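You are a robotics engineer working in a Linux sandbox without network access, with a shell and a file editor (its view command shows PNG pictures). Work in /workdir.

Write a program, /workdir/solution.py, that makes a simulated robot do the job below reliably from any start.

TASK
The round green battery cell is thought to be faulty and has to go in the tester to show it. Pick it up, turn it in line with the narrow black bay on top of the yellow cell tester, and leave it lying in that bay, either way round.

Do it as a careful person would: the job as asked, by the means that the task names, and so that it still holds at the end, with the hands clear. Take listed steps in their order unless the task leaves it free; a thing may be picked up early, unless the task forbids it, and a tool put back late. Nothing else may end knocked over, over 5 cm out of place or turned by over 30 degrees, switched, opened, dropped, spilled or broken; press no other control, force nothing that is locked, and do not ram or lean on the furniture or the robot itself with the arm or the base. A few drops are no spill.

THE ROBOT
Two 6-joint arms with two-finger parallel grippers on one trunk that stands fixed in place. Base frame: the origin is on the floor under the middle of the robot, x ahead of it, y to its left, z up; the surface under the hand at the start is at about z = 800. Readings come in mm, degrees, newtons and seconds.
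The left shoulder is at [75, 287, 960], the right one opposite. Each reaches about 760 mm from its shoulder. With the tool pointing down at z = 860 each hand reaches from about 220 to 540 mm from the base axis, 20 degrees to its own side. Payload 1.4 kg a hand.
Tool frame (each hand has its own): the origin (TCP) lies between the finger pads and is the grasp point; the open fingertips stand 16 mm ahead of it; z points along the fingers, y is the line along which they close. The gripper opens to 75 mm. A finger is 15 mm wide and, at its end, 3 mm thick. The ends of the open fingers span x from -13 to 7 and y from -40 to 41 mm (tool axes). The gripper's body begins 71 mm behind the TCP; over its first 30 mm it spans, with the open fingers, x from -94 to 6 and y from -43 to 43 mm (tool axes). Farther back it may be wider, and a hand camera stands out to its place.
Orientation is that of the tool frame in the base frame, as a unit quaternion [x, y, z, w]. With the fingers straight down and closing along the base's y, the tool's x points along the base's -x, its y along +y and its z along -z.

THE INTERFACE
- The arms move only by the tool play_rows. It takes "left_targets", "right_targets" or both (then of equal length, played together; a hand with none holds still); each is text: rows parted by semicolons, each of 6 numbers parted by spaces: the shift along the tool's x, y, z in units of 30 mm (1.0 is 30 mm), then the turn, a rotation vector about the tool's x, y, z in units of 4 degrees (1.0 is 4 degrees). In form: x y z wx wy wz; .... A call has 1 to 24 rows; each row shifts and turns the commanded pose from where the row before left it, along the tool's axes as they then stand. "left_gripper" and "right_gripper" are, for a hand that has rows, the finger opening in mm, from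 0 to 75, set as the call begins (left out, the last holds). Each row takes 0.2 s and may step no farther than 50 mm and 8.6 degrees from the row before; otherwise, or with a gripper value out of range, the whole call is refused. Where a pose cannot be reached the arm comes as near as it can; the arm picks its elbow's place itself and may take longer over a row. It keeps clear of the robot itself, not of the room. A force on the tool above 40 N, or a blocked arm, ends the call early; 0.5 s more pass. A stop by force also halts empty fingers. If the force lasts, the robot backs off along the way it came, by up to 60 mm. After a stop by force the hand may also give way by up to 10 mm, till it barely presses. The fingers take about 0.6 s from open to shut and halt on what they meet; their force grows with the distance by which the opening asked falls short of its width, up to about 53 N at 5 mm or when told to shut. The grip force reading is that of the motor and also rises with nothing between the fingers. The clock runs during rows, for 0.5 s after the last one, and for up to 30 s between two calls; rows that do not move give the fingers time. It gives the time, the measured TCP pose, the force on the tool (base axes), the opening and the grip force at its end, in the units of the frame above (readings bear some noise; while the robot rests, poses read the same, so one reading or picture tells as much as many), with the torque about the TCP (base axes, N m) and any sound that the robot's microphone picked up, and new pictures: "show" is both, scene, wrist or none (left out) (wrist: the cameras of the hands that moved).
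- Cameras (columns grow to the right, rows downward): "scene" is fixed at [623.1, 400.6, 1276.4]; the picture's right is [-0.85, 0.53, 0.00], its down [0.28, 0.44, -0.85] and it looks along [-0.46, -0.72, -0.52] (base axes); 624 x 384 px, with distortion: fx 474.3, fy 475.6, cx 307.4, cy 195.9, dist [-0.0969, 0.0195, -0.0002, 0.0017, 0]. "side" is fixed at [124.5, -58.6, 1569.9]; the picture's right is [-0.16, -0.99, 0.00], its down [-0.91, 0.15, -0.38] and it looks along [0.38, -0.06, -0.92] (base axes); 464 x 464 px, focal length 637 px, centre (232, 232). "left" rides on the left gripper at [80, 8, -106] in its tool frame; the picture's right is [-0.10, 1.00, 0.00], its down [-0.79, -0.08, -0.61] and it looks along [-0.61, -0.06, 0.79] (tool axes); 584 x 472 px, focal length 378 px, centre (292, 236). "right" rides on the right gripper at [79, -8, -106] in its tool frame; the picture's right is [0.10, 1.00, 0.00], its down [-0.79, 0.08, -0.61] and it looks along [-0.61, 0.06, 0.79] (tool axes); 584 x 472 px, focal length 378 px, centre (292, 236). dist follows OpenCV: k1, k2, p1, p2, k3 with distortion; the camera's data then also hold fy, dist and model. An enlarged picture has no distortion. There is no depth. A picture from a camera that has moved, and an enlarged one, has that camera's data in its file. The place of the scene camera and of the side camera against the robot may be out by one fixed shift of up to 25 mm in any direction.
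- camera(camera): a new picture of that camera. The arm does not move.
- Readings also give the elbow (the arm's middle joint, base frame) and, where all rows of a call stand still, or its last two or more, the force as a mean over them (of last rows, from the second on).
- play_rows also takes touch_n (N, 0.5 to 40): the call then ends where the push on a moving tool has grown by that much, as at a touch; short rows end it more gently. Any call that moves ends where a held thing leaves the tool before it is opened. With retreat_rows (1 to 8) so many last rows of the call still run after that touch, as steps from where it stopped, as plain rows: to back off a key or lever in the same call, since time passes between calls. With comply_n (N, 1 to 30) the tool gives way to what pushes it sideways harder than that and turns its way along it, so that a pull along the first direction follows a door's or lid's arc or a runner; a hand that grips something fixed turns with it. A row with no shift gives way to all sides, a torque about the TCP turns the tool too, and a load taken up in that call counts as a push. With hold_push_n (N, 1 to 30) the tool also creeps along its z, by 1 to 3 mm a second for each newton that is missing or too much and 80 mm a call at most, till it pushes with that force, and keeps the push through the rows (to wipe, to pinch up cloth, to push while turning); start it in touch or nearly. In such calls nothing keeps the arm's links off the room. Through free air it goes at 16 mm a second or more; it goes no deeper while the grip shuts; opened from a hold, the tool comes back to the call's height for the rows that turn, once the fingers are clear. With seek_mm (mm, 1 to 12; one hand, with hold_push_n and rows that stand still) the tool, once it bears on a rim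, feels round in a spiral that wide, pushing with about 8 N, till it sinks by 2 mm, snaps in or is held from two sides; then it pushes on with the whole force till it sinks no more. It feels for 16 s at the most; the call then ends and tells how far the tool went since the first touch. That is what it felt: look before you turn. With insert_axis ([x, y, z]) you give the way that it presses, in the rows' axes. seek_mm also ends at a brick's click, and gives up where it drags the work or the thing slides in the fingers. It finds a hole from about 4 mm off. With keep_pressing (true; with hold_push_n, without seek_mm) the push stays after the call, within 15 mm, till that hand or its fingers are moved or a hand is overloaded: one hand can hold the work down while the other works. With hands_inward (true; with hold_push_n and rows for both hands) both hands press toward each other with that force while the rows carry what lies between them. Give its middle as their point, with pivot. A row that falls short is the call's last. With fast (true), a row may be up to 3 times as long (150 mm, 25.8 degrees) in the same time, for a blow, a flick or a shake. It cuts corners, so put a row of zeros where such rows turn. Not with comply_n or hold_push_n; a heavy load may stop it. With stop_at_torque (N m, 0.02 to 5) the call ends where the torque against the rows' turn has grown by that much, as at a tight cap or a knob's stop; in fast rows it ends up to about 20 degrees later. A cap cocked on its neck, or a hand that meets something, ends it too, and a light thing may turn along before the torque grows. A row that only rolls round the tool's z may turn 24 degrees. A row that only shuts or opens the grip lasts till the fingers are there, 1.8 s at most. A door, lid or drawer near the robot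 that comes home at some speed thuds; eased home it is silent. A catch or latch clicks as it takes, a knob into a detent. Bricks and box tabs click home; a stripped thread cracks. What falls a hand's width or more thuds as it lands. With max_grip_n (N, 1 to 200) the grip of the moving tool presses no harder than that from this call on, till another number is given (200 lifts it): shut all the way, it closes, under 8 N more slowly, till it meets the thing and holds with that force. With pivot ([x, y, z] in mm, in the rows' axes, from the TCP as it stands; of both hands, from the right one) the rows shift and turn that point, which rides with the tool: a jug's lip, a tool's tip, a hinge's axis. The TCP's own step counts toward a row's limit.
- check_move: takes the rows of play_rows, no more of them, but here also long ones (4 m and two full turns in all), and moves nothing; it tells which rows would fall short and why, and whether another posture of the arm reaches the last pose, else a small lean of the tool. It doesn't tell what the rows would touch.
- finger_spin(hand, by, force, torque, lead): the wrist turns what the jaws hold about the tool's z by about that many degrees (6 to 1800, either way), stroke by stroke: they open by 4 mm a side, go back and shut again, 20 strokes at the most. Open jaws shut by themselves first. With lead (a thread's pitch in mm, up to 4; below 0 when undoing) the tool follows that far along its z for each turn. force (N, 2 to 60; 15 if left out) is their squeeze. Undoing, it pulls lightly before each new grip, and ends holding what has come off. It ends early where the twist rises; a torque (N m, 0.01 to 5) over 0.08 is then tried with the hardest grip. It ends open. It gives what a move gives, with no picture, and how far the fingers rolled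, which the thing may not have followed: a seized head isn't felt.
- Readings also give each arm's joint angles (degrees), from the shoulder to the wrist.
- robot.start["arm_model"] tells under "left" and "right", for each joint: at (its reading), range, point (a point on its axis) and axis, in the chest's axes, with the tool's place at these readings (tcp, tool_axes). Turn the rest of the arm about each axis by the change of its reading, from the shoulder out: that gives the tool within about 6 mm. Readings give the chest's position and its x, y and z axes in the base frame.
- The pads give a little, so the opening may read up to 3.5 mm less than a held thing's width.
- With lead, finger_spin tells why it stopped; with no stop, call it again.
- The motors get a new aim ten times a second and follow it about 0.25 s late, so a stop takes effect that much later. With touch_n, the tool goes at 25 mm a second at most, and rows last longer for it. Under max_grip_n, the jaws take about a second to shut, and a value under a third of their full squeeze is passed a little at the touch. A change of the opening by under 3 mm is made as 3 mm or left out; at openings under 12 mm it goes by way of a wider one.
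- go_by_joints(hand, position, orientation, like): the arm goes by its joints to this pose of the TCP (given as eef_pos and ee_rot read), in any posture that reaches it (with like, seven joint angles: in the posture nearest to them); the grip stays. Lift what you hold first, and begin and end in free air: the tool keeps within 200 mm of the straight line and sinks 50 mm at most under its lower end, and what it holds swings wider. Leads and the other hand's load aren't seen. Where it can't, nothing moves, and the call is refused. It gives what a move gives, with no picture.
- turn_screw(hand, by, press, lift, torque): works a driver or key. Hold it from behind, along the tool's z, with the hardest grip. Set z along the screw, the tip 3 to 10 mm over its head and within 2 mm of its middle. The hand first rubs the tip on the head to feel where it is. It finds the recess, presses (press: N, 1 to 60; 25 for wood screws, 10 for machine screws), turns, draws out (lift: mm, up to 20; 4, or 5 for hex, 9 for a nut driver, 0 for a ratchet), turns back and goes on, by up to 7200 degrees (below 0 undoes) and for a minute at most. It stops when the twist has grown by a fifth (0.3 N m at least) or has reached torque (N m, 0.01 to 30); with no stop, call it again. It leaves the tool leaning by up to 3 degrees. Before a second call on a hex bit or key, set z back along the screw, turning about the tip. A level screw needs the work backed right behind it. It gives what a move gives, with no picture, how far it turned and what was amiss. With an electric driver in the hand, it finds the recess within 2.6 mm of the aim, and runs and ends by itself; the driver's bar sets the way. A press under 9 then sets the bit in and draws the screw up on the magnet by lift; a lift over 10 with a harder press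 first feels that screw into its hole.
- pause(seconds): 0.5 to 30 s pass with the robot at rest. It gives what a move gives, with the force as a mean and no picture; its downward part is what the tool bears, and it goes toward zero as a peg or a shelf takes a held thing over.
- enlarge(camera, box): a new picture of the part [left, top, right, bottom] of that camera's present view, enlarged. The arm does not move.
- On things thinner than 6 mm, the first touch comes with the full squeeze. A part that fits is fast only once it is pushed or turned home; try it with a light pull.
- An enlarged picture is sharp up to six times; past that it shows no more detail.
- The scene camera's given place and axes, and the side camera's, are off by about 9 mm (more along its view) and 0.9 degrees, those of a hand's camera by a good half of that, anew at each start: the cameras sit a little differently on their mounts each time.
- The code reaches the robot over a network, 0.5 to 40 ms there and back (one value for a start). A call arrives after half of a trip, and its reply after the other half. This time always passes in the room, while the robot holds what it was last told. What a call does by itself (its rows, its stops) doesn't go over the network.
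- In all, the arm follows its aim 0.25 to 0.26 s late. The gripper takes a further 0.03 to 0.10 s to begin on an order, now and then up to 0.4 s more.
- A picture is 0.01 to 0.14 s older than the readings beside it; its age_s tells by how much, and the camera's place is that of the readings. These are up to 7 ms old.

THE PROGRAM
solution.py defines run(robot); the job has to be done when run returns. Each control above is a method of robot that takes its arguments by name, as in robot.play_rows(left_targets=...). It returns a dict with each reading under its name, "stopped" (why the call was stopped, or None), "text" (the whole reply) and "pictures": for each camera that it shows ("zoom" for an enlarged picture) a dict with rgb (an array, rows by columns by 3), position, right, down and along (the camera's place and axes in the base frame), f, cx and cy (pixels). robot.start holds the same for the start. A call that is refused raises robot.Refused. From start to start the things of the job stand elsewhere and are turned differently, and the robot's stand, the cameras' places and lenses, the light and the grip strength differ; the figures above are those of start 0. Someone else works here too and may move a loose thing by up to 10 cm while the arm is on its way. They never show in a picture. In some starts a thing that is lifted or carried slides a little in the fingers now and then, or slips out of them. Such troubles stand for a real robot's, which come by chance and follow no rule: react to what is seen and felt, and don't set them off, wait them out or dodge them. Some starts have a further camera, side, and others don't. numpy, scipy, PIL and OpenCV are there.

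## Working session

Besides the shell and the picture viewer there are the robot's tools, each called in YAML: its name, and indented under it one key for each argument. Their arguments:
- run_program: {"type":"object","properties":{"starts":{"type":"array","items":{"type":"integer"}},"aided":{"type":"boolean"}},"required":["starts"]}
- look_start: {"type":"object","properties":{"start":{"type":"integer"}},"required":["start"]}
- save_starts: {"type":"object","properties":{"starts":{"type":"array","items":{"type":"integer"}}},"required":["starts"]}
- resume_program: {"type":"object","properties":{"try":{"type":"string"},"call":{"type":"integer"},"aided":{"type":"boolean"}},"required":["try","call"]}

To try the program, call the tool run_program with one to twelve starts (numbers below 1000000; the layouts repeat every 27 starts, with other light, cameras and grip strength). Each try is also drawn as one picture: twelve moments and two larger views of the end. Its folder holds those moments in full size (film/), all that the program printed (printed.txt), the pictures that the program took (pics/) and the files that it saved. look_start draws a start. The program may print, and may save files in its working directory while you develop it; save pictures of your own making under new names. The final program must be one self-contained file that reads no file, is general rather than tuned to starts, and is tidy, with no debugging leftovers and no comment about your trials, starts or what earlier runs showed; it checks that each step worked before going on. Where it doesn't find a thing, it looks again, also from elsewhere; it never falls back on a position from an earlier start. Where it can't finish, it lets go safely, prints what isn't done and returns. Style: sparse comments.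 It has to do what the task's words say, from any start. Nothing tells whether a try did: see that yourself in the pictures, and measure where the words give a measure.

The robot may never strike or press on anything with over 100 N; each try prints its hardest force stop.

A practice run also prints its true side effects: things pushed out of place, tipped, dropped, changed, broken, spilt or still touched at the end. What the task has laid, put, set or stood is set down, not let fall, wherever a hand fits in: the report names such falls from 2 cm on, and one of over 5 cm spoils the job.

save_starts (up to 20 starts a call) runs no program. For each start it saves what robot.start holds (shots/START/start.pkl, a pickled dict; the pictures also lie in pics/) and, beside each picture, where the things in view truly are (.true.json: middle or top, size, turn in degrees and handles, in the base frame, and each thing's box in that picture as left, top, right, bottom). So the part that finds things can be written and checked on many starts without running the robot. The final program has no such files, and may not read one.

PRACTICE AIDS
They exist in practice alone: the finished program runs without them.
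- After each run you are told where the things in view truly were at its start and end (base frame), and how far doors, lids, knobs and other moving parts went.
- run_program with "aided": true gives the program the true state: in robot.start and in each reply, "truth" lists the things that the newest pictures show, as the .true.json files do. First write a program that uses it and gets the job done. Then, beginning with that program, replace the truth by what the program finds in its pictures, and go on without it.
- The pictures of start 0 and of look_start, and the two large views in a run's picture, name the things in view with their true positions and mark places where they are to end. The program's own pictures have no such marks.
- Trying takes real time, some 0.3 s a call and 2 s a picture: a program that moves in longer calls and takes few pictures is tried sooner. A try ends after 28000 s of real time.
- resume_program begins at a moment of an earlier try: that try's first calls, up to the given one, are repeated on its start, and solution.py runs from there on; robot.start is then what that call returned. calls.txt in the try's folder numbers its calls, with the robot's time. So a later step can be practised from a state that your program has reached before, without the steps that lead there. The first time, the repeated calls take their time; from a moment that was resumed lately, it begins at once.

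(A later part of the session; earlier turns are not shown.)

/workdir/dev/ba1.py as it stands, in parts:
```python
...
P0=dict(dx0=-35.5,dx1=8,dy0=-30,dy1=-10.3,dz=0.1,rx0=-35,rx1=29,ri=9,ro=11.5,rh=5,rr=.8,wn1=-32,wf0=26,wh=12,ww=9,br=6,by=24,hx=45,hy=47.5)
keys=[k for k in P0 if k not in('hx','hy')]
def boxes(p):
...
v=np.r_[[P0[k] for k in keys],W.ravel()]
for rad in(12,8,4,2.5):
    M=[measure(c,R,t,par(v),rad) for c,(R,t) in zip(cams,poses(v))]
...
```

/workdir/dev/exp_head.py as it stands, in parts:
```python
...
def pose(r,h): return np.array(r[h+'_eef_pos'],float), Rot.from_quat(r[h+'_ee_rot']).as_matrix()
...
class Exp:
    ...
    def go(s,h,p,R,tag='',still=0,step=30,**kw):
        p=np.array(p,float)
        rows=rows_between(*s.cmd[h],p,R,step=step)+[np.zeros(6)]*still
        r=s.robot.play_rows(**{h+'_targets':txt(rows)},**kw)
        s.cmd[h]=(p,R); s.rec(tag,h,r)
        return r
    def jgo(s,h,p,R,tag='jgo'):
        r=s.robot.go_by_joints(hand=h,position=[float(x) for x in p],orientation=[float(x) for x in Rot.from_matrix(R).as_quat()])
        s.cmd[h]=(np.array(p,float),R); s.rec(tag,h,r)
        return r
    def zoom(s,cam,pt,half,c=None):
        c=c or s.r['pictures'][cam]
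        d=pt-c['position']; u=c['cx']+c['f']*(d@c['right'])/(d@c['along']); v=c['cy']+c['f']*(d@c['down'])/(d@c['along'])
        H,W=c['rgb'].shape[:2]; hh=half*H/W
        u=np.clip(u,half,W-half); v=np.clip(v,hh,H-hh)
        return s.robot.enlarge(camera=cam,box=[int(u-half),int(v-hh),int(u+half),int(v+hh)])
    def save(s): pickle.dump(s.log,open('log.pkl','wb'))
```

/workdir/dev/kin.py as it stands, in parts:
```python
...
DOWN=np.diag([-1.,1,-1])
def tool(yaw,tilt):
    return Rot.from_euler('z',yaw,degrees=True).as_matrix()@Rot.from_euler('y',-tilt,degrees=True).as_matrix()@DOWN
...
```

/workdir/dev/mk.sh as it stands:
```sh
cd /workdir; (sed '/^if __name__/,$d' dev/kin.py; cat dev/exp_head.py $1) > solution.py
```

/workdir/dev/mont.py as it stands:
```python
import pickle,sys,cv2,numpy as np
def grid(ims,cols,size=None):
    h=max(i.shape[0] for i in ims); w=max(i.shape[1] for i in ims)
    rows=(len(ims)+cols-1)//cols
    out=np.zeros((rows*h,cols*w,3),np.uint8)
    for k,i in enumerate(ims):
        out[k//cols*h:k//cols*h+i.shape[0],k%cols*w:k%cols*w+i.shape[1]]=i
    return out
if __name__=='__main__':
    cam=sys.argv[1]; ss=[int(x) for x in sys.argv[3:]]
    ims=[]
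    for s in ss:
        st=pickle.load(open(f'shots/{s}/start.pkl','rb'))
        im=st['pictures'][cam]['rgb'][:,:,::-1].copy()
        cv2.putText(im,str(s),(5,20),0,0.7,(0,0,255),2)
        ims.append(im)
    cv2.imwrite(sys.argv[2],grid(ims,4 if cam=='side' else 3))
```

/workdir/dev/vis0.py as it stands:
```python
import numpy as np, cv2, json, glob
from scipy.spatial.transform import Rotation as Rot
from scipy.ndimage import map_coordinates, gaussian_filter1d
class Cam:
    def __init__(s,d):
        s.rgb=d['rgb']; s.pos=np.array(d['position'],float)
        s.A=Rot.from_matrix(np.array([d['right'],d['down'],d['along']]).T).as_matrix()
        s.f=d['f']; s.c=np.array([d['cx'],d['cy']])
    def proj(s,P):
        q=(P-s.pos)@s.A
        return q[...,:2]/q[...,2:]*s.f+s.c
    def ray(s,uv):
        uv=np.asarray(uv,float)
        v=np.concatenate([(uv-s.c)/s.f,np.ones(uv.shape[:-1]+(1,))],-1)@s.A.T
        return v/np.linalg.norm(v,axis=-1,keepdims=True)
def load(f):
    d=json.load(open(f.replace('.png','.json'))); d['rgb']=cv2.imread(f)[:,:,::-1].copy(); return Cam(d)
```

View /workdir/dev/m1.png

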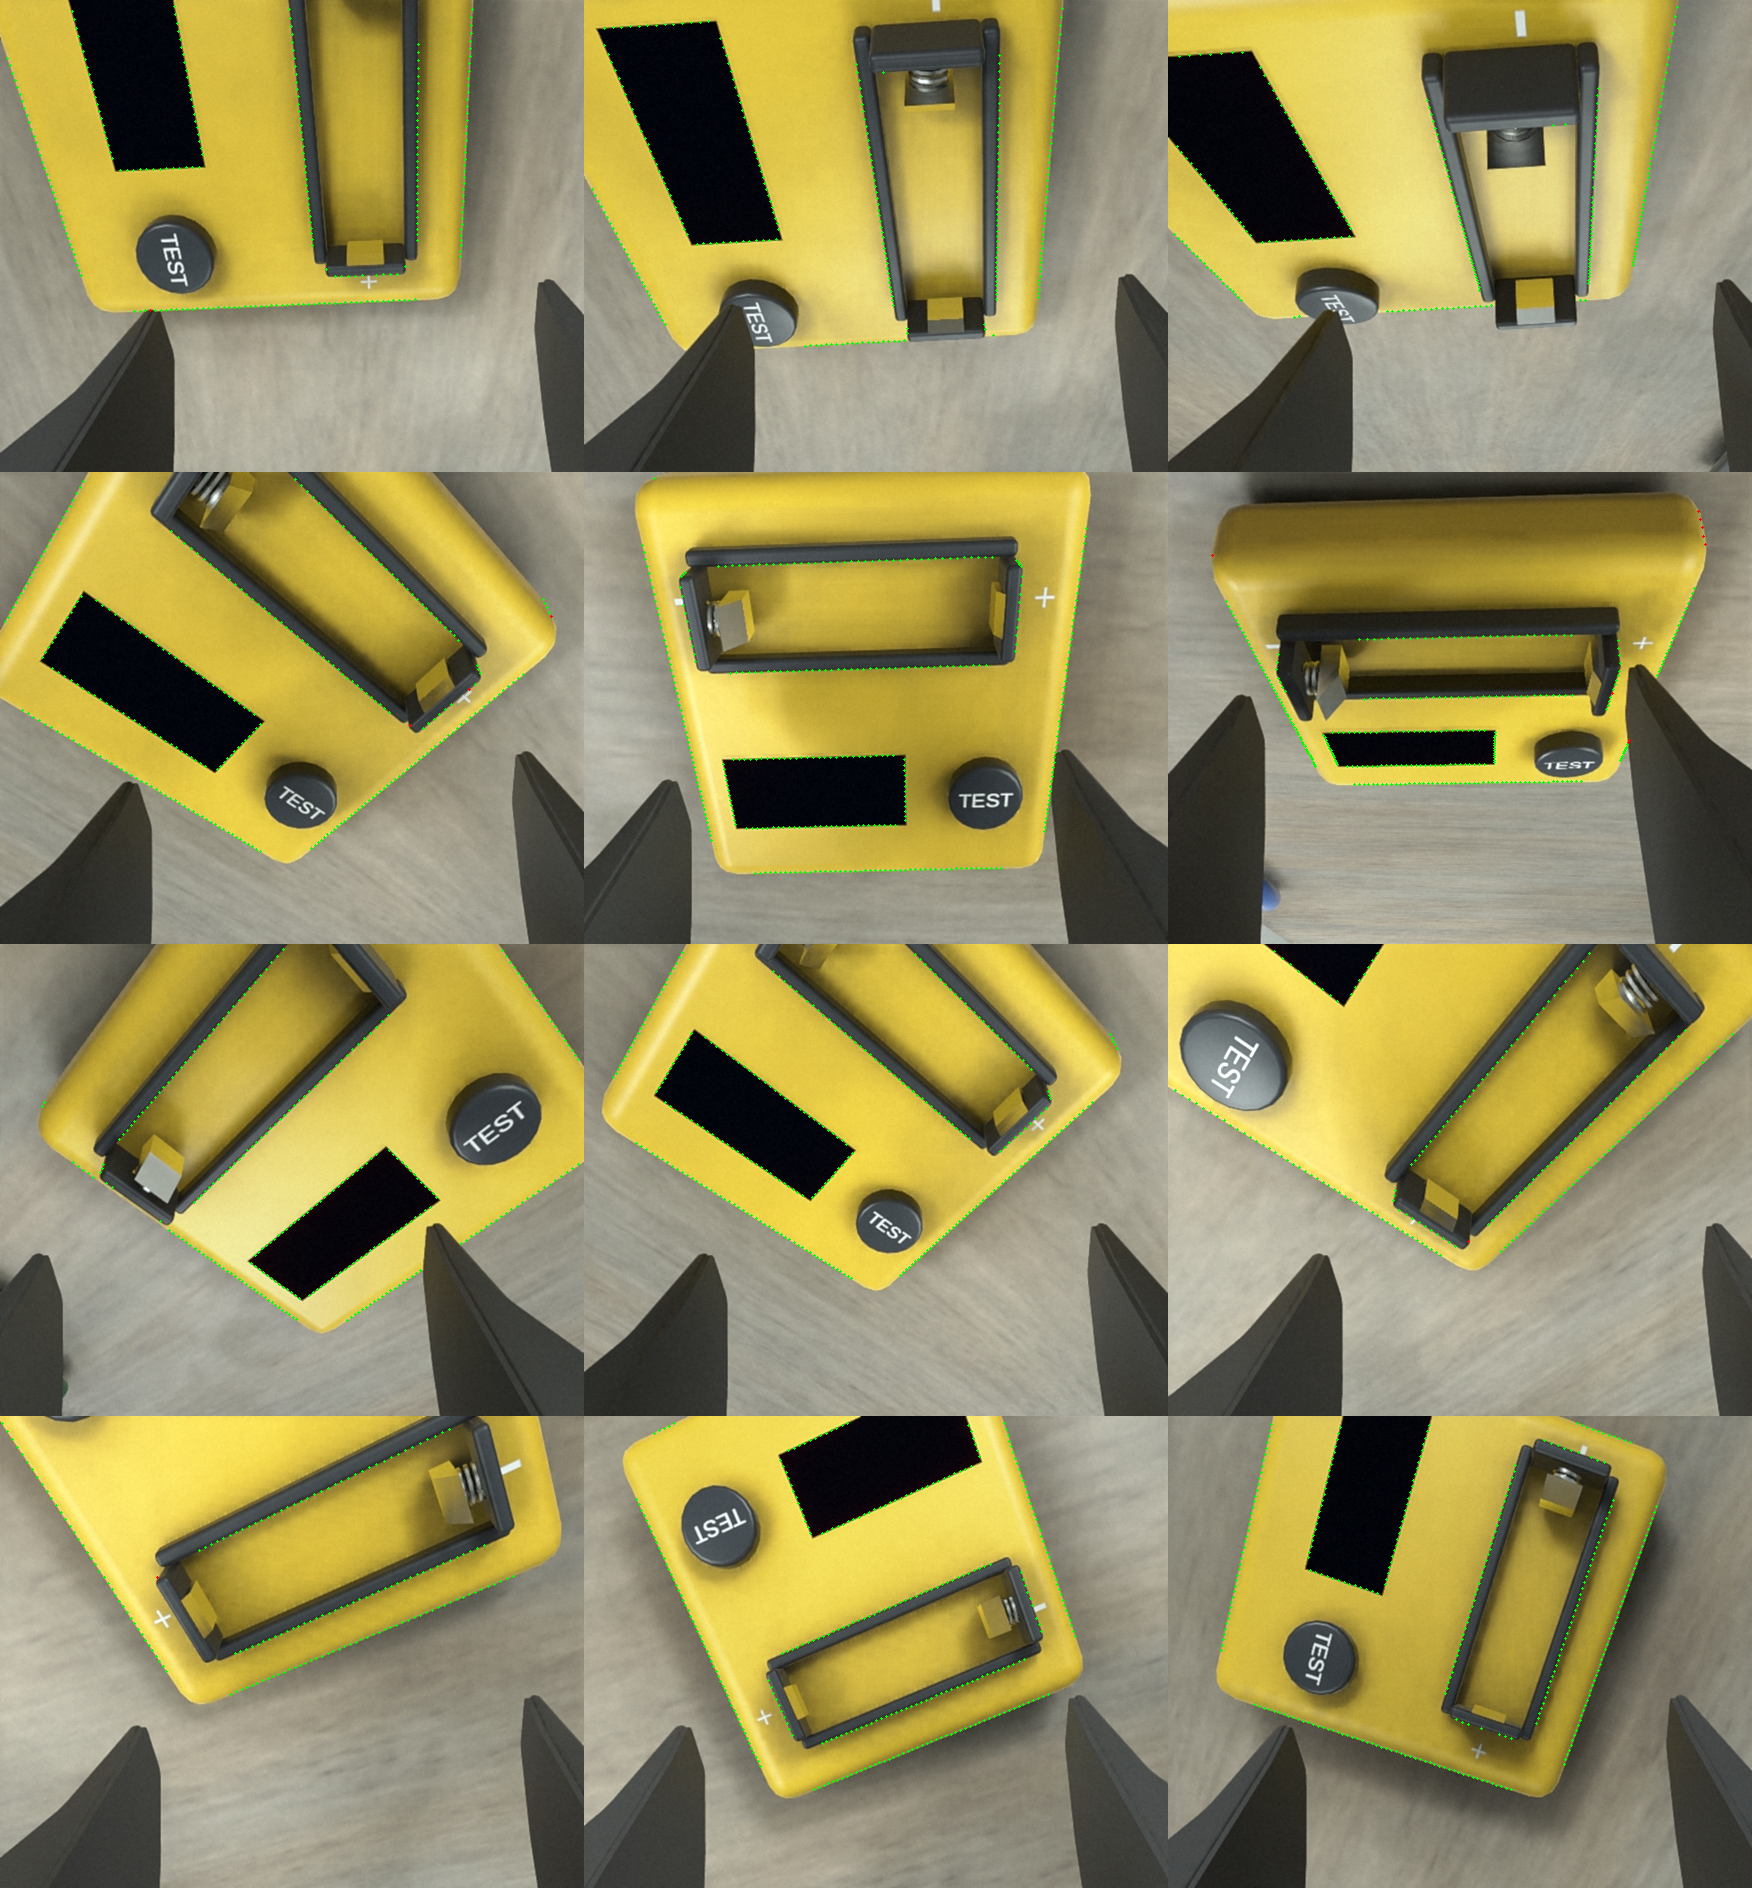

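View /workdir/dev/m3.png

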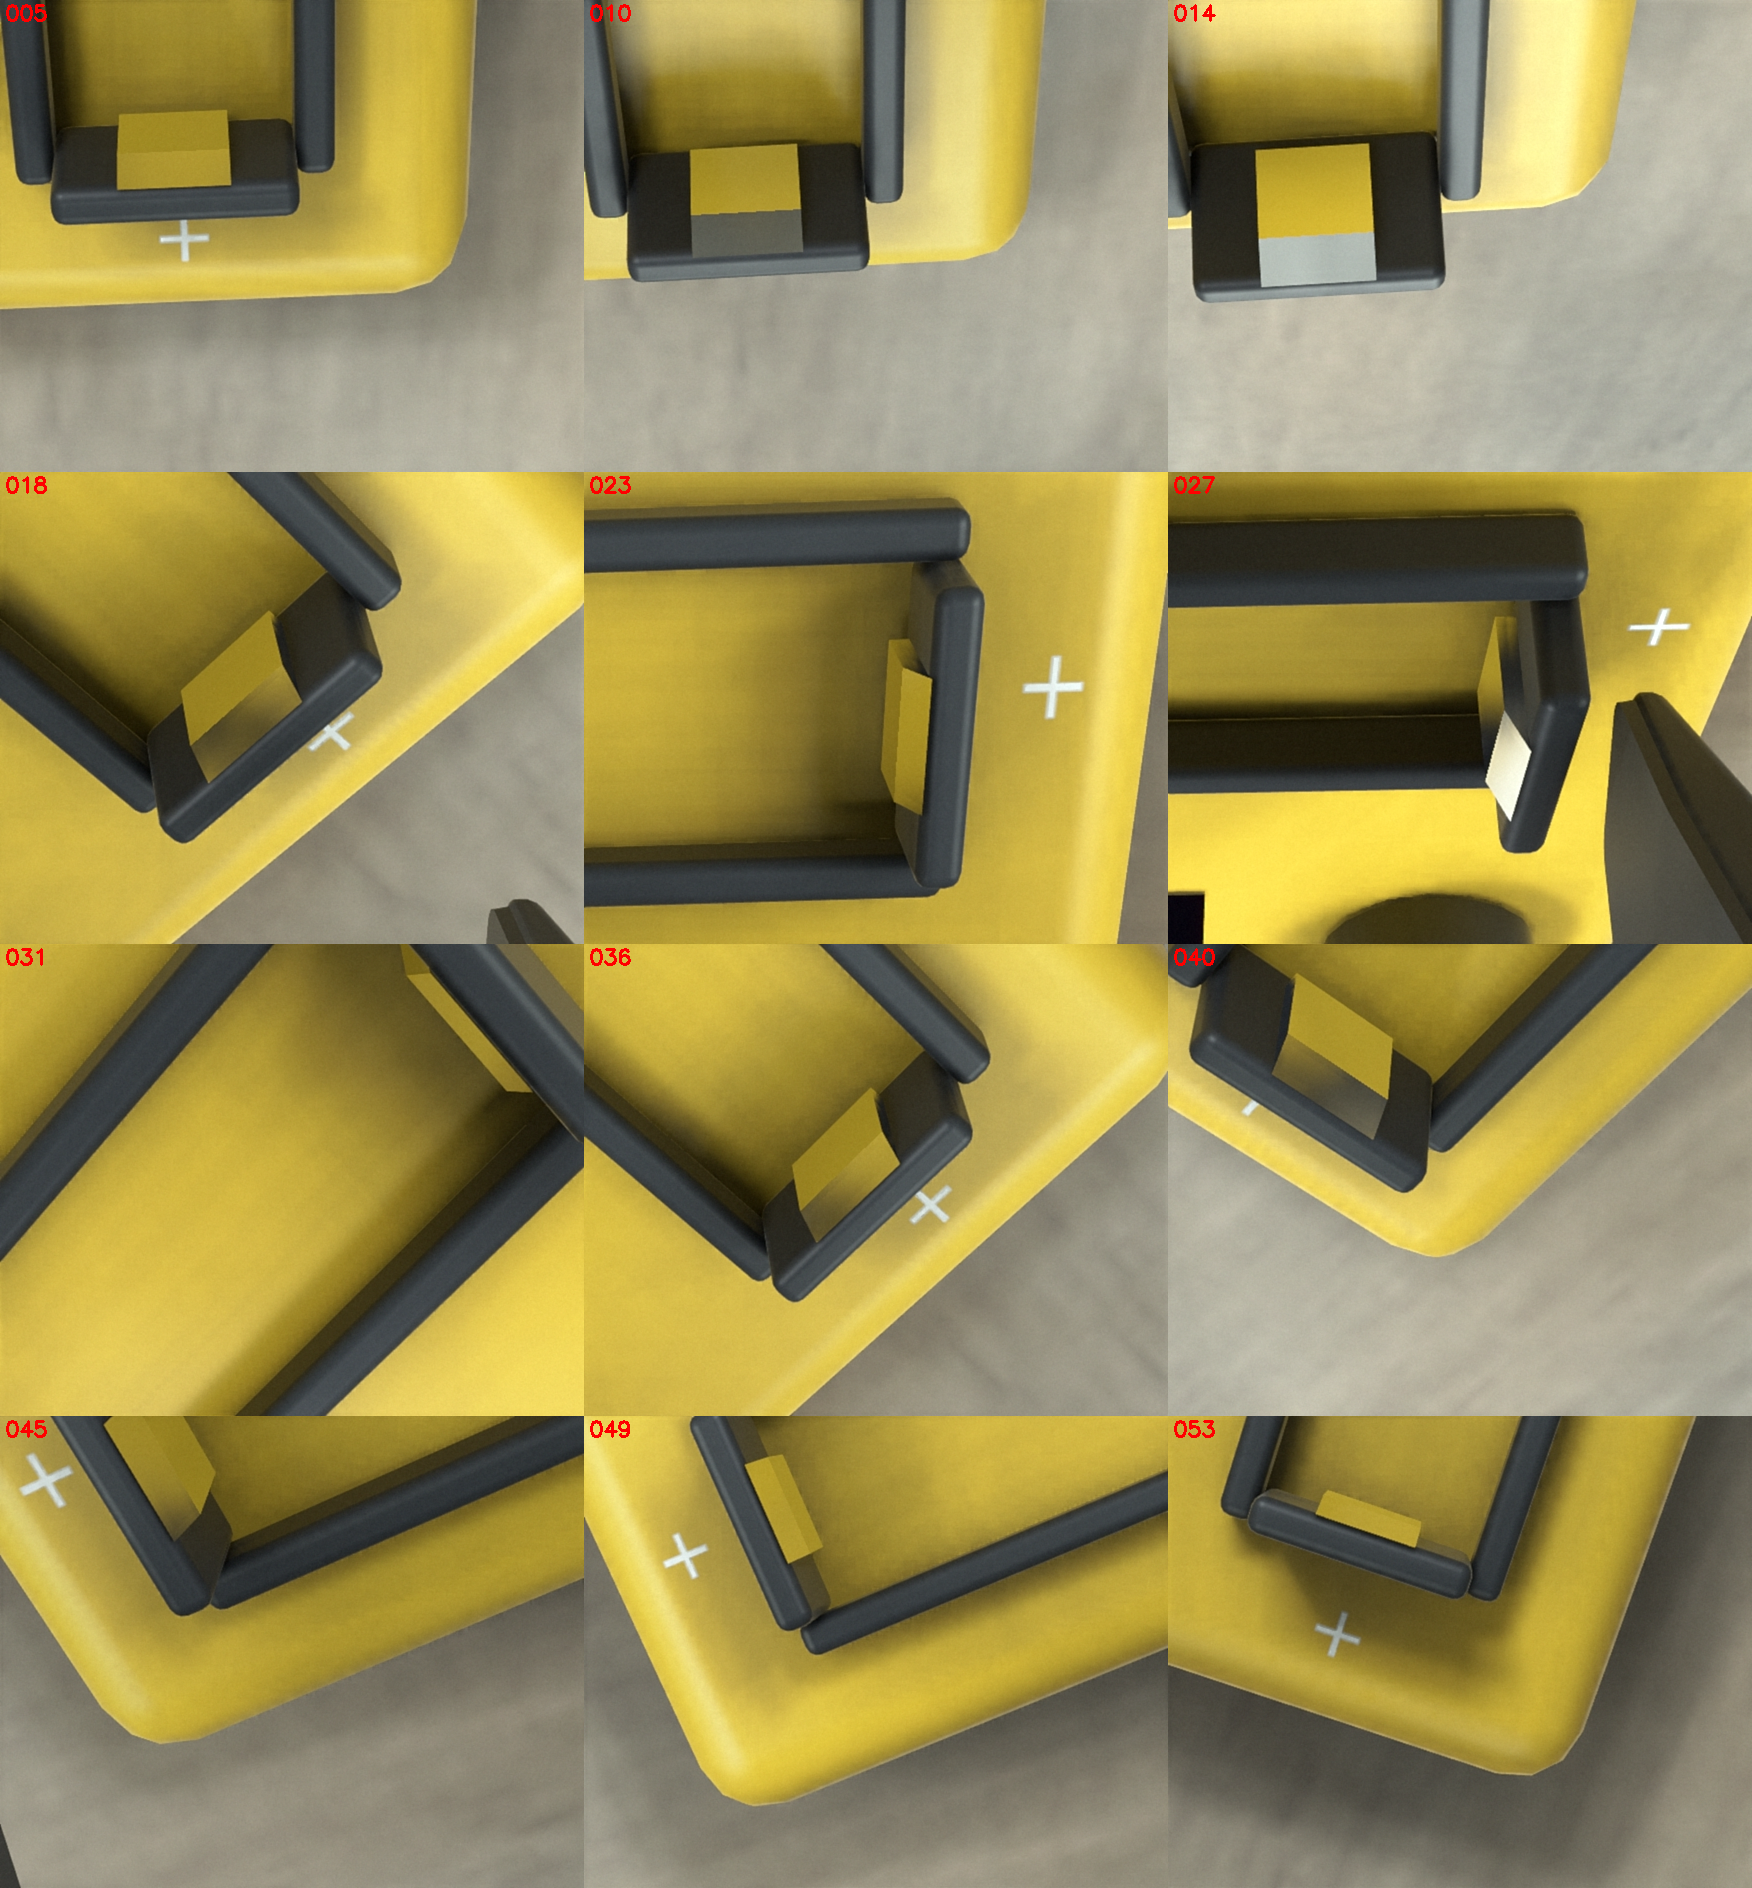

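```bash
cd /workdir; sed -i "s/keys=\[k for k in P0 if k not in('hx','hy')\]/P0.update(dx0=-36,dx1=8,dz=.5,rx0=-34,rx1=30,ro=12,rr=1,wn1=-31,wf0=27); keys=[k for k in P0 if k not in('hx','hy','wh')]/; s/for rad in(12,8,4,2.5)/for rad in(12,8,4,2.5,2.5)/" dev/ba1.py; python3 dev/ba1.py | tail -1; cat > dev/tri.py <<'E'
import sys; sys.path.insert(0,'/workdir/dev')
from vis0 import *
import pickle
p,PS=pickle.load(open('/workdir/dev/ba1.pkl','rb'))
names=['003','008','012','016','021','025','029','034','038','043','047','051']
D='/workdir/runs/006_start3/pics/'
def tri(obs,k):
    A=np.zeros((3,3));b=np.zeros(3);L=[]
    for uv in obs:
        i=uv[1]//472*3+uv[0]//584; c=load(D+'%03d_zoom.png'%(int(names[i])+k)); R,t=PS[i]
        d=R.T@c.ray([uv[0]%584+.5,uv[1]%472+.5]); o=R.T@(c.pos-t); M=np.eye(3)-np.outer(d,d); A+=M;b+=M@o;L.append((M,o))
    x=np.linalg.solve(A,b); return x.round(2),[round(float(np.linalg.norm(M@(x-o))),2) for M,o in L]
print('top+',tri([(763,653),(1384,741),(273,1198),(1369,204)],1))
print('top-',tri([(787,788),(1412,809),(374,1272),(1189,215)],1))
print('ramp+',tri([(844,628),(1453,669),(321,1113)],1))
print('ramp-',tri([(864,757),(1477,735),(417,1189)],1))
print('bot+',tri([(864,599),(1461,575),(333,1059)],1))
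print('far top+',tri([(231,185),(802,251),(1376,279),(301,701),(932,678),(1531,751)],2))
print('far mid+',tri([(799,210),(1373,232),(903,667),(1504,711)],2))
print('far bot+',tri([(227,110),(797,144),(1368,144),(889,640),(1496,617)],2))
E
python3 dev/tri.py
```

```text
2.5 0.07448092848726377 {'dx0': -35.87, 'dx1': 7.79, 'dy0': -29.8, 'dy1': -10.17, 'dz': 0.15, 'rx0': -34.08, 'rx1': 30.04, 'ri': 9.03, 'ro': 12.01, 'rh': 4.94, 'rr': 1.47, 'wn1': -30.9, 'wf0': 135.88, 'wh': 12.0, 'ww': 9.14, 'br': 6.32, 'by': 24.1, 'hx': 45.0, 'hy': 47.5}
top+ (array([-27.03,  28.22,  14.3 ]), [0.08, 0.19, 0.12, 0.09])
top- (array([-27.07,  20.1 ,  14.36]), [0.04, 0.12, 0.08, 0.04])
ramp+ (array([-23.12,  28.15,   8.89]), [0.05, 0.05, 0.03])
ramp- (array([-23.22,  20.1 ,   8.76]), [0.03, 0.11, 0.12])
bot+ (array([-23.17,  28.13,   1.79]), [0.0, 0.09, 0.09])
far top+ (array([27.07, 28.2 , 11.87]), [0.01, 0.12, 0.04, 0.08, 0.06, 0.05])
far mid+ (array([25.73, 28.17,  8.91]), [0.15, 0.03, 0.06, 0.09])
far bot+ (array([25.72, 28.2 ,  1.86]), [0.06, 0.07, 0.03, 0.03, 0.05])
```

```bash
cd /workdir; cat > dev/e4.py <<'E'
def run(robot):
    e=Exp(robot); b=np.array(e.th['tester bay']['top'])
    g=[t for t in robot.start['truth'] if t['name']=='rechargeable cell' and abs(t['centre'][1]-71)<3][0]; c=np.array(g['centre'])
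    e.jgo('right',[260,-330,960],DOWN)
    h='left'
    for yaw,tilt,off in [(-122,0,[0,0,45]),(-32,0,[0,0,45]),(-32,25,[0,0,45]),(58,0,[0,0,45]),(58,20,[0,0,45]),(10,0,[0,0,45])]:
        R=tool(yaw,tilt); p=c+off
        e.go(h,p,R,'view',show='wrist',still=2)
        m=e.r['pictures'][h]['rgb'].astype(int); m=(m[...,1]-np.maximum(m[...,0],m[...,2])>20); v,u=[int(np.median(a)) for a in np.nonzero(m)]
        v=max(v,61)
        robot.enlarge(camera=h,box=[u-75,v-61,u+75,v+61])
    R=tool(0,0); p=c+[60,80,100]
    for op in(75,45,15,0):
        e.go(h,p,R,'op',show='wrist',still=5,left_gripper=op)
        P,Q=pose(e.r,h)
        for sg in(-1,1): e.zoom(h,P+Q@[0,sg*op/2,6],49)
        if op in(15,0):
            c2=robot.camera(camera='scene')['pictures']['scene']; e.zoom('scene',P,52,c2)
    e.go(h,[300,100,900],tool(0,0),'x',left_gripper=15)
    e.go('right',[300,-60,880],tool(90,35),'x',show='wrist')
    e.zoom('right',pose(e.r,h)[0],70)
    e.save()
E
sh dev/mk.sh dev/e4.py
```

```text
(no output)
```

run_program:
  starts: [3]
  aided: true

```text
start 3: the program ran to its end; ended at 32 s after 32 calls; force stops 0; side effects: none; picture: runs/007_start3/film.png
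truly, at the start (base frame, mm): rechargeable cell middle [232.0, 71.0, 807.0], turned -122.0 degrees; tester bay top [357.0, 84.0, 822.0], turned 0.0 degrees; tester spring contact middle [332.0, 84.0, 829.0], slid to -0.0 (shut 0.0, open 4.0); load test button middle [384.0, 40.0, 825.0], slid to -0.0 (shut 0.0, open 3.0); cell tester middle [357.0, 60.0, 817.0], turned 0.0 degrees; rechargeable cell middle [237.0, -150.0, 807.0], turned -90.0 degrees; parts scale tare button middle [489.0, 205.0, 819.0], slid to -0.0 (shut 0.0, open 2.0); parts scale middle [575.0, 260.0, 809.0], turned -90.0 degrees; direction pad middle [527.0, -148.0, 806.0], turned -90.0 degrees; compartment divider middle [539.0, -193.0, 821.0], turned -90.0 degrees; direction pad middle [544.0, -174.0, 806.0], turned -65.0 degrees; flex film bag middle [559.0, -218.0, 841.0], its own corners [[534.0, -181.0, 842.0], [538.0, -258.0, 837.0], [577.0, -248.0, 842.0], [586.0, -184.0, 841.0]], 100% lying open; parts dish middle [560.0, 460.0, 821.0], turned -90.0 degrees; flex film bag middle [566.0, -227.0, 840.0], its own corners [[531.0, -176.0, 841.0], [534.0, -273.0, 835.0], [598.0, -276.0, 841.0], [602.0, -183.0, 837.0]], 100% lying open; battery cover middle [584.0, -201.0, 805.0], turned -91.0 degrees; organiser lid middle [587.0, -253.0, 849.0], turned to -0.0 degrees (shut 0.0, open 185.0)
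truly, at the end (base frame, mm): rechargeable cell middle [232.0, 71.0, 807.0], turned -122.0 degrees; tester bay top [357.0, 84.0, 822.0], turned 0.0 degrees; tester spring contact middle [332.0, 84.0, 829.0], slid to -0.0 (shut 0.0, open 4.0); cell tester middle [357.0, 60.0, 817.0], turned 0.0 degrees; rechargeable cell middle [237.0, -150.0, 807.0], turned -90.0 degrees; load test button middle [384.0, 40.0, 825.0], slid to -0.0 (shut 0.0, open 3.0); parts scale tare button middle [489.0, 205.0, 819.0], slid to -0.0 (shut 0.0, open 2.0); direction pad middle [527.0, -148.0, 806.0], turned -90.0 degrees; direction pad middle [544.0, -174.0, 806.0], turned -65.0 degrees; compartment divider middle [539.0, -193.0, 821.0], turned -90.0 degrees; flex film bag middle [559.0, -218.0, 841.0], its own corners [[534.0, -181.0, 842.0], [538.0, -258.0, 837.0], [577.0, -248.0, 842.0], [586.0, -184.0, 841.0]], 100% lying open; flex film bag middle [566.0, -227.0, 840.0], its own corners [[531.0, -176.0, 841.0], [534.0, -273.0, 835.0], [598.0, -276.0, 841.0], [602.0, -183.0, 837.0]], 100% lying open; battery cover middle [584.0, -201.0, 805.0], turned -91.0 degrees; parts scale middle [575.0, 260.0, 809.0], turned -90.0 degrees; battery pack middle [602.0, -190.0, 805.0], turned -89.0 degrees; organiser lid middle [587.0, -253.0, 849.0], turned to -0.0 degrees (shut 0.0, open 185.0)
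truly, parts that move: tester spring contact slides from 0 (shut) to 4 (open) mm: -0 at the start, -0 to -0 on the way, -0 at the end; load test button slides from 0 (shut) to 3 (open) mm: -0 at the start, -0 to -0 on the way, -0 at the end; parts scale tare button slides from 0 (shut) to 2 (open) mm: -0 at the start, -0 to -0 on the way, -0 at the end; organiser lid turns from 0 (shut) to 185 (open) degrees: -0 at the start, -0 to -0 on the way, -0 at the end
jgo right cmd [ 260. -330.  960.] err [ 1.3 -0.6  0.3] [-0.57  0.46 -0.11] None [5.1, 0.0, 2.5] [-6.8, -4.9, 0.0, 113.8, 71.4, 90.6, -6.6] 75.0 1.4
view left cmd [232.  71. 852.] err [-0.2 -2.6  3.3] [-0.6  -0.33  0.57] None [1.0, 0.4, 1.3] [61.1, 13.8, 0.0, 118.5, 47.0, 90.0, -60.5] 75.0 5.9
view left cmd [232.  71. 852.] err [ 0.1 -1.9 -1.2] [ 0.11 -0.03 -0.27] None [1.1, -2.1, 0.5] [50.6, 19.2, 0.0, 112.5, 48.3, 90.1, 18.3] 75.0 9.5
view left cmd [232.  71. 852.] err [-1.2  0.  -1.6] [ 0.52  0.57 -0.17] None [2.4, -2.1, -1.2] [55.6, -0.3, 0.0, 136.6, 21.2, 99.5, 21.5] 75.0 11.3
view left cmd [232.  71. 852.] err [-0.4  0.1 -0.5] [-0.03 -0.41 -0.36] None [-2.1, 0.7, 0.2] [44.7, 7.9, 0.0, 126.8, 45.1, 90.3, 102.3] 75.0 15.1
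view left cmd [232.  71. 852.] err [-1.3  0.9 -1.1] [-0.35  0.32  0.04] None [-1.4, 3.0, 0.5] [55.8, 13.2, 0.0, 119.4, 55.7, 107.9, 115.1] 75.0 16.6
view left cmd [232.  71. 852.] err [-0.4  1.3  0.1] [ 0.02 -0.23 -0.02] None [-3.3, 2.7, -0.3] [45.8, 14.6, 0.0, 118.3, 47.0, 90.2, 55.8] 75.0 19.2
op left cmd [292. 151. 907.] err [-1.8  2.  -4.3] [0.69 0.46 0.34] None [-0.5, -0.9, -2.9] [28.4, 11.7, 0.0, 109.5, 59.5, 90.4, 28.8] 75.0 21.6
op left cmd [292. 151. 907.] err [-1.4  1.5 -2.8] [0.69 0.46 0.11] None [-0.8, -0.1, -1.8] [28.5, 11.7, 0.0, 109.2, 59.8, 90.4, 28.6] 44.9 23.6
op left cmd [292. 151. 907.] err [-1.2  1.7 -2.7] [0.69 0.34 0.23] None [-0.6, 0.4, -2.3] [28.4, 11.7, 0.0, 109.2, 59.8, 90.4, 28.6] 14.9 25.6
op left cmd [292. 151. 907.] err [-1.   1.7 -2.5] [0.69 0.34 0.23] None [-0.6, -1.0, -1.7] [28.4, 11.7, 0.0, 109.2, 59.8, 90.4, 28.6] 0.0 27.7
x left cmd [300. 100. 900.] err [-2.3  1.  -0.4] [ 0.11 -0.11  0.  ] None [-4.8, 3.8, -1.1] [35.3, 18.2, 0.0, 101.8, 59.9, 90.1, 35.3] 14.9 28.7
x right cmd [300. -60. 880.] err [ 0.6 -2.7 -1.8] [-0.28 -0.01 -0.51] None [-6.2, -2.8, -1.0] [36.7, 5.7, 0.0, 125.1, 26.5, 63.1, -47.2] 75.0 32.1
```

```bash
cd /workdir; cat > dev/show.py <<'E'
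import cv2,sys,glob
sys.path.insert(0,'/workdir/dev')
from mont import grid
def lab(f):
    im=cv2.imread(f); cv2.putText(im,f.split('/')[-1][:-4],(5,20),0,0.7,(0,0,255),2); return im
cv2.imwrite(sys.argv[1],grid([lab(f) for f in sys.argv[2:]],3))
E
fs=(runs/007_start3/pics/*zoom.png); python3 dev/show.py dev/m1.png ${fs[@]:0:6};  python3 dev/show.py dev/m2.png ${fs[@]:6:12}
```

```text
(no output)
```

View /workdir/dev/m1.png

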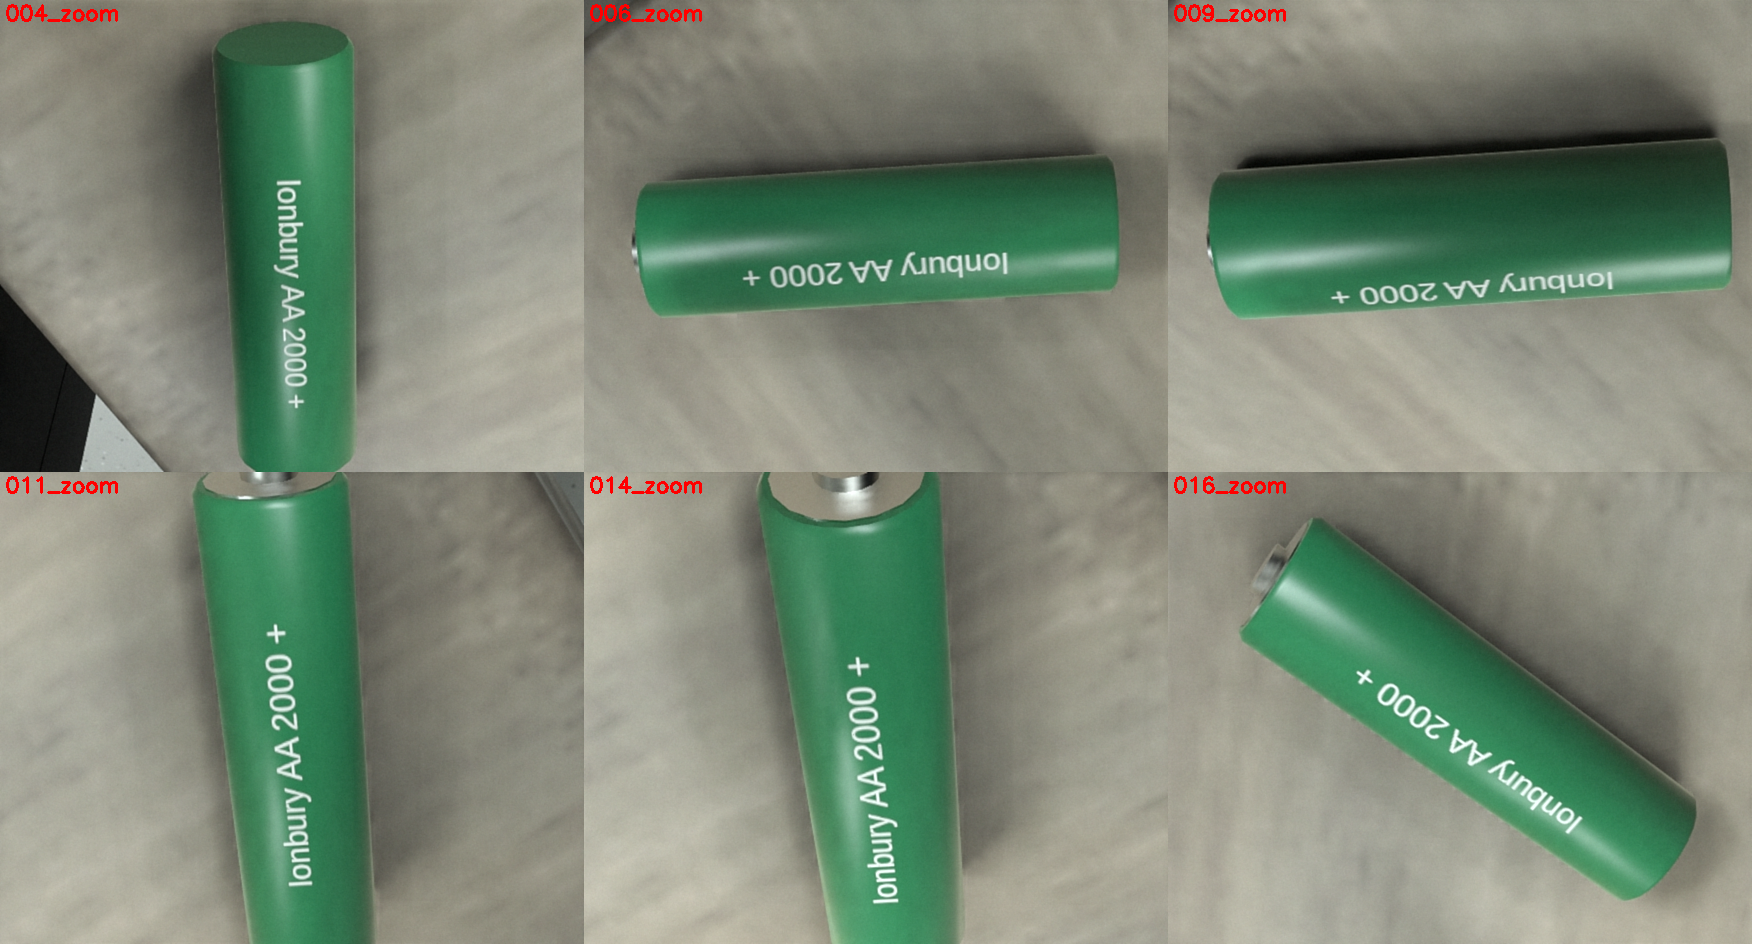

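View /workdir/dev/m2.png

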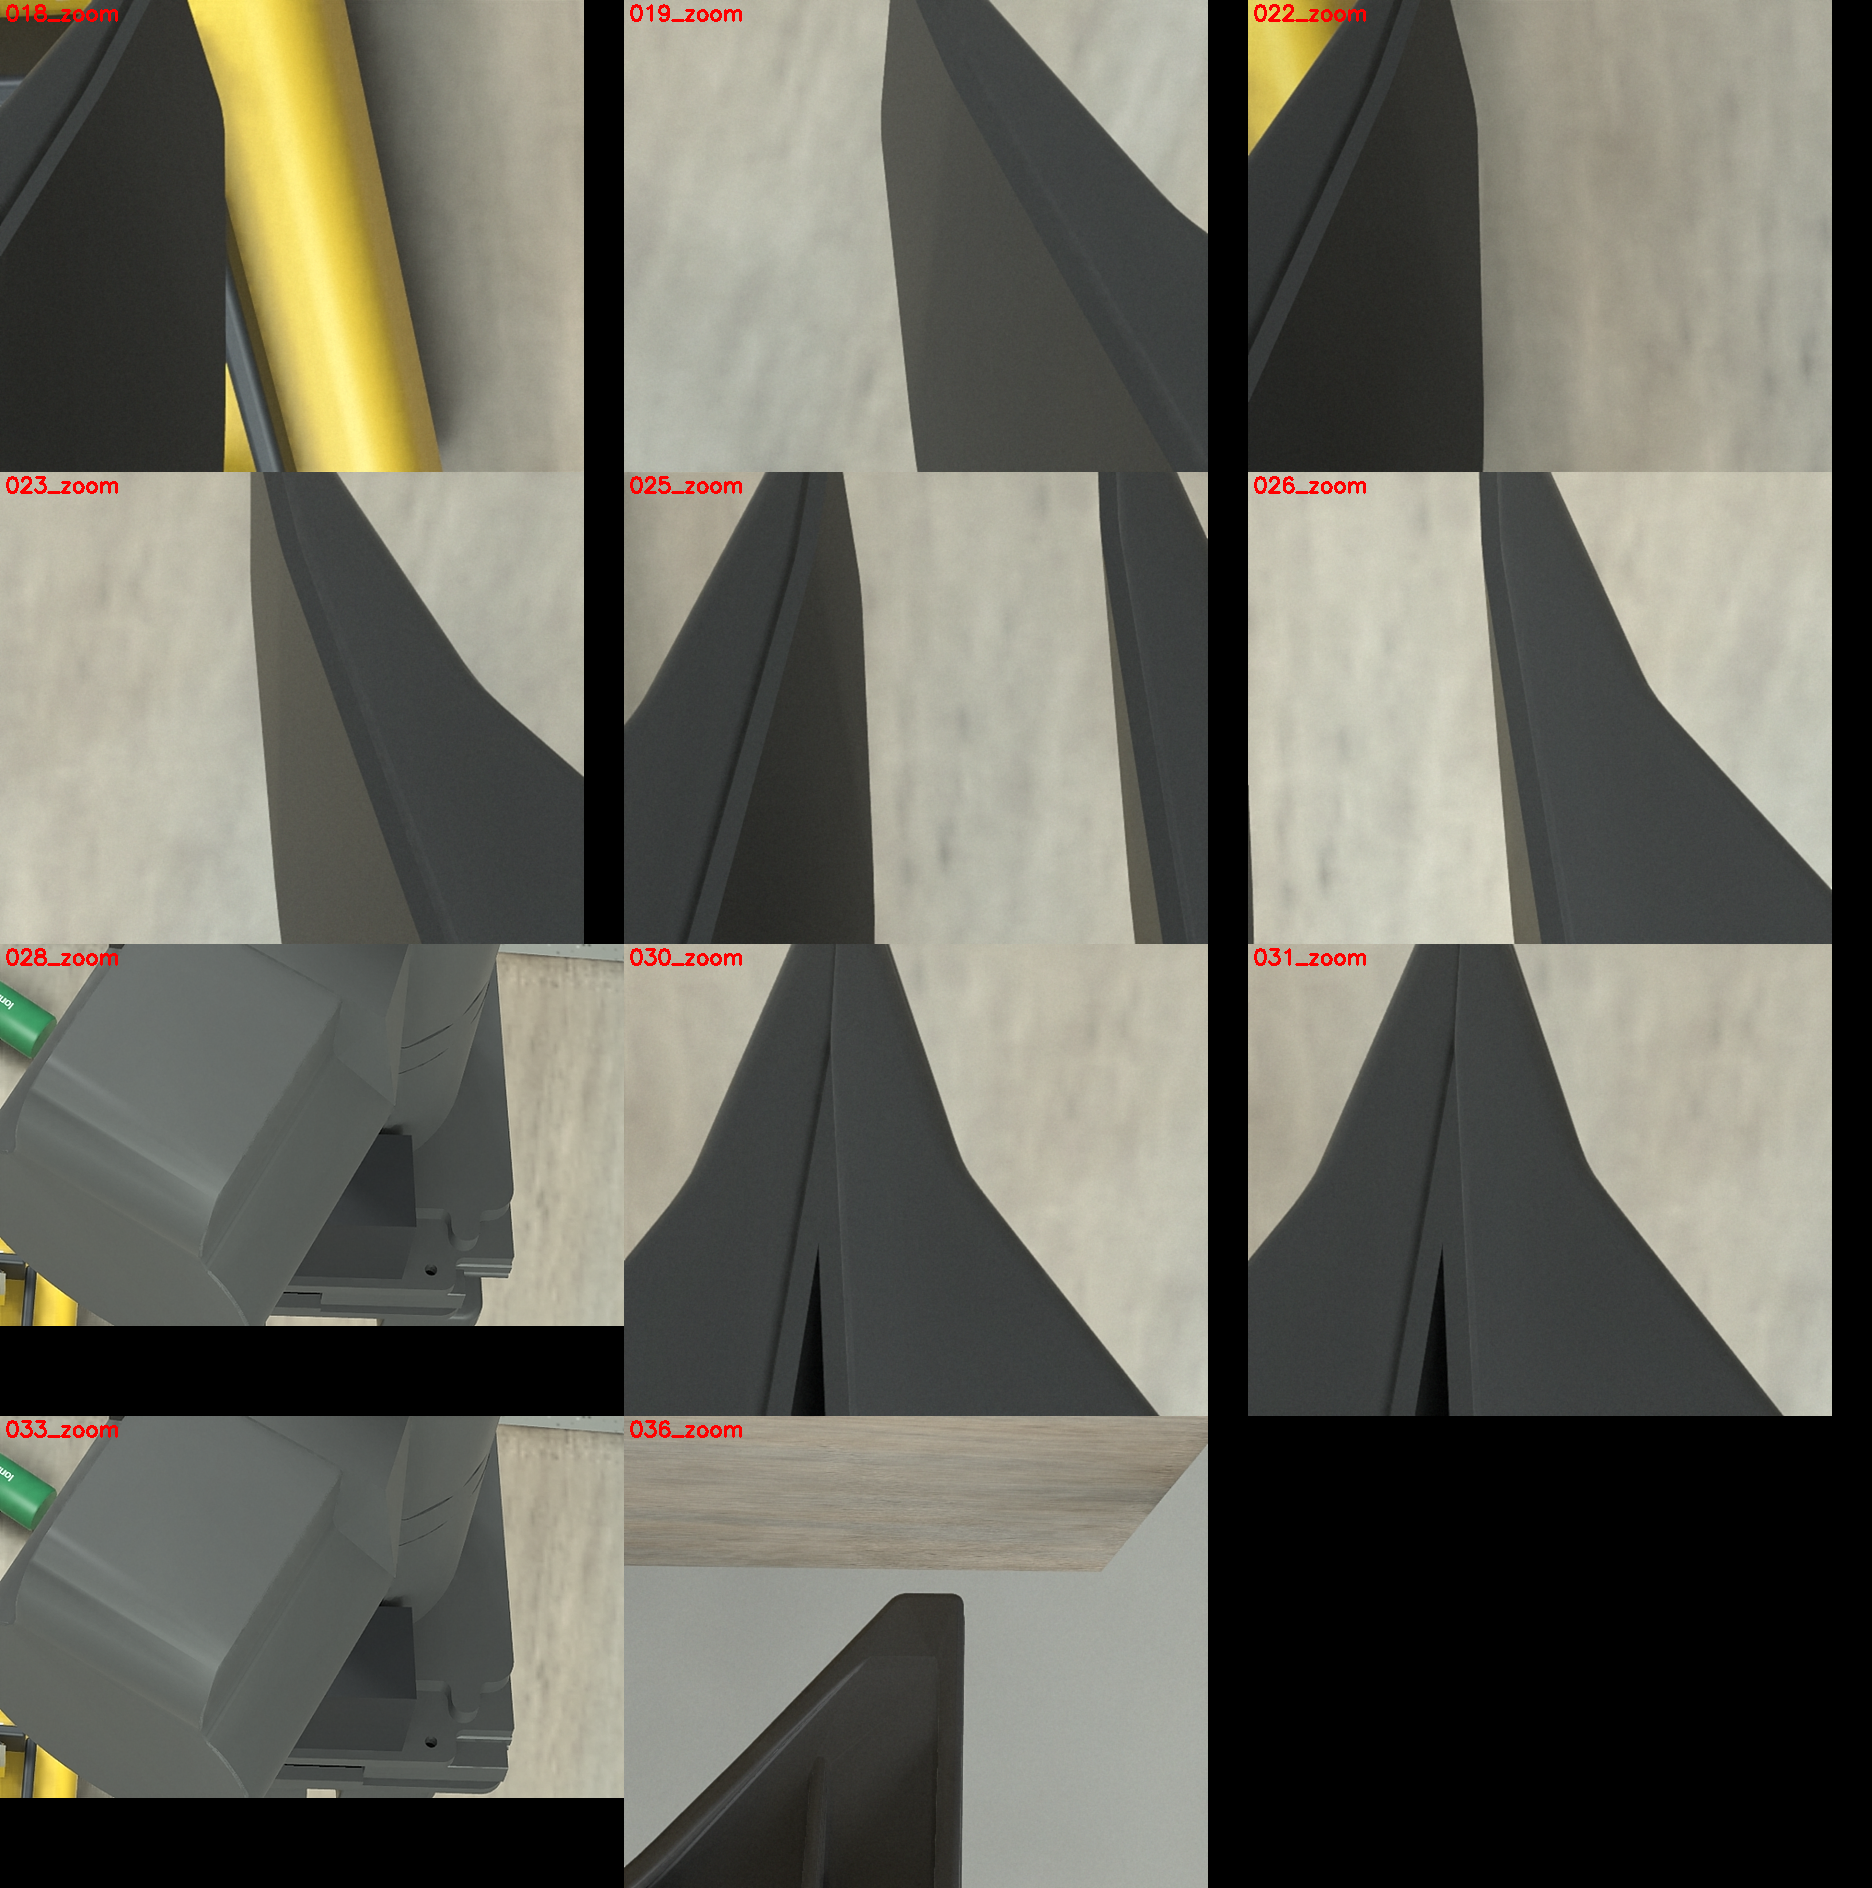

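```bash
cd /workdir; cat > dev/fing0.py <<'E'
import sys; sys.path.insert(0,'/workdir/dev')
from vis0 import *
import pickle
from scipy.optimize import least_squares
# silhouettes of both fingers near the tips in all start pictures
data=[]
for s in range(60):
    st=pickle.load(open(f'/workdir/shots/{s}/start.pkl','rb'))
    for h,sy in(('left',1),('right',-1)):
        c=Cam(st['pictures'][h]); R=Rot.from_quat(st[h+'_ee_rot']).as_matrix()
        g=cv2.GaussianBlur(c.rgb.astype(np.float32).max(2),(0,0),.6)
        bg=np.median(g[100:200,200:400]); 
        m=(g<.62*bg).astype(np.uint8); n,lab=cv2.connectedComponents(m)
        tips=[]
        for u in(130,450):
            l=lab[350,u]; vs,us=np.nonzero((lab==l)&(np.abs(np.arange(584)-(180 if u<292 else 405))<45)[None])
            v=vs.min(); tips.append((us[vs==v].mean(),v))
        data.append((s,h,tips))
for h in('left','right'):
    T=np.array([d[2] for d in data if d[1]==h]).reshape(-1,4)
    ok=(np.abs(T-np.median(T,0))<35).all(1)
    print(h,ok.sum(),T[ok].mean(0).round(1),T[ok].std(0).round(1),np.hypot(T[ok,2]-T[ok,0],T[ok,3]-T[ok,1]).mean(),np.hypot(T[ok,2]-T[ok,0],T[ok,3]-T[ok,1]).std())
st=pickle.load(open(f'/workdir/shots/6/start.pkl','rb'))
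for h in('left','right'):
    c=Cam(st['pictures'][h]); R=Rot.from_quat(st[h+'_ee_rot']).as_matrix()
    print(c.proj(np.array([[7,-38.5,16],[7,38.5,16]])@R.T+st[h+'_eef_pos']), (R.T@c.A).T.round(4))
im=st['pictures']['right']['rgb'][170:370,80:520,::-1]
cv2.imwrite('/workdir/dev/m1.png',cv2.resize(im,None,fx=4,fy=4,interpolation=cv2.INTER_CUBIC))
E
python3 dev/fing0.py
```

```text
left 50 [187.6 198.5 399.1 183.5] [11.3 11.2  8.9  9.3] 212.142676095097 11.261290392735662
right 52 [186.3 182.8 397.6 199.1] [10.7  8.7 12.5  9.6] 212.01133764716388 11.597920195608037
[[190.03342576 198.84525947]
 [394.42273654 181.42220878]] [[-0.0986  0.9951  0.0011]
 [-0.788  -0.0774 -0.6108]
 [-0.6077 -0.0611  0.7918]]
[[188.56951379 177.85557319]
 [394.5243665  195.10818923]] [[ 0.0964  0.9953 -0.0013]
 [-0.7884  0.0755 -0.6106]
 [-0.6076  0.0599  0.792 ]]
```

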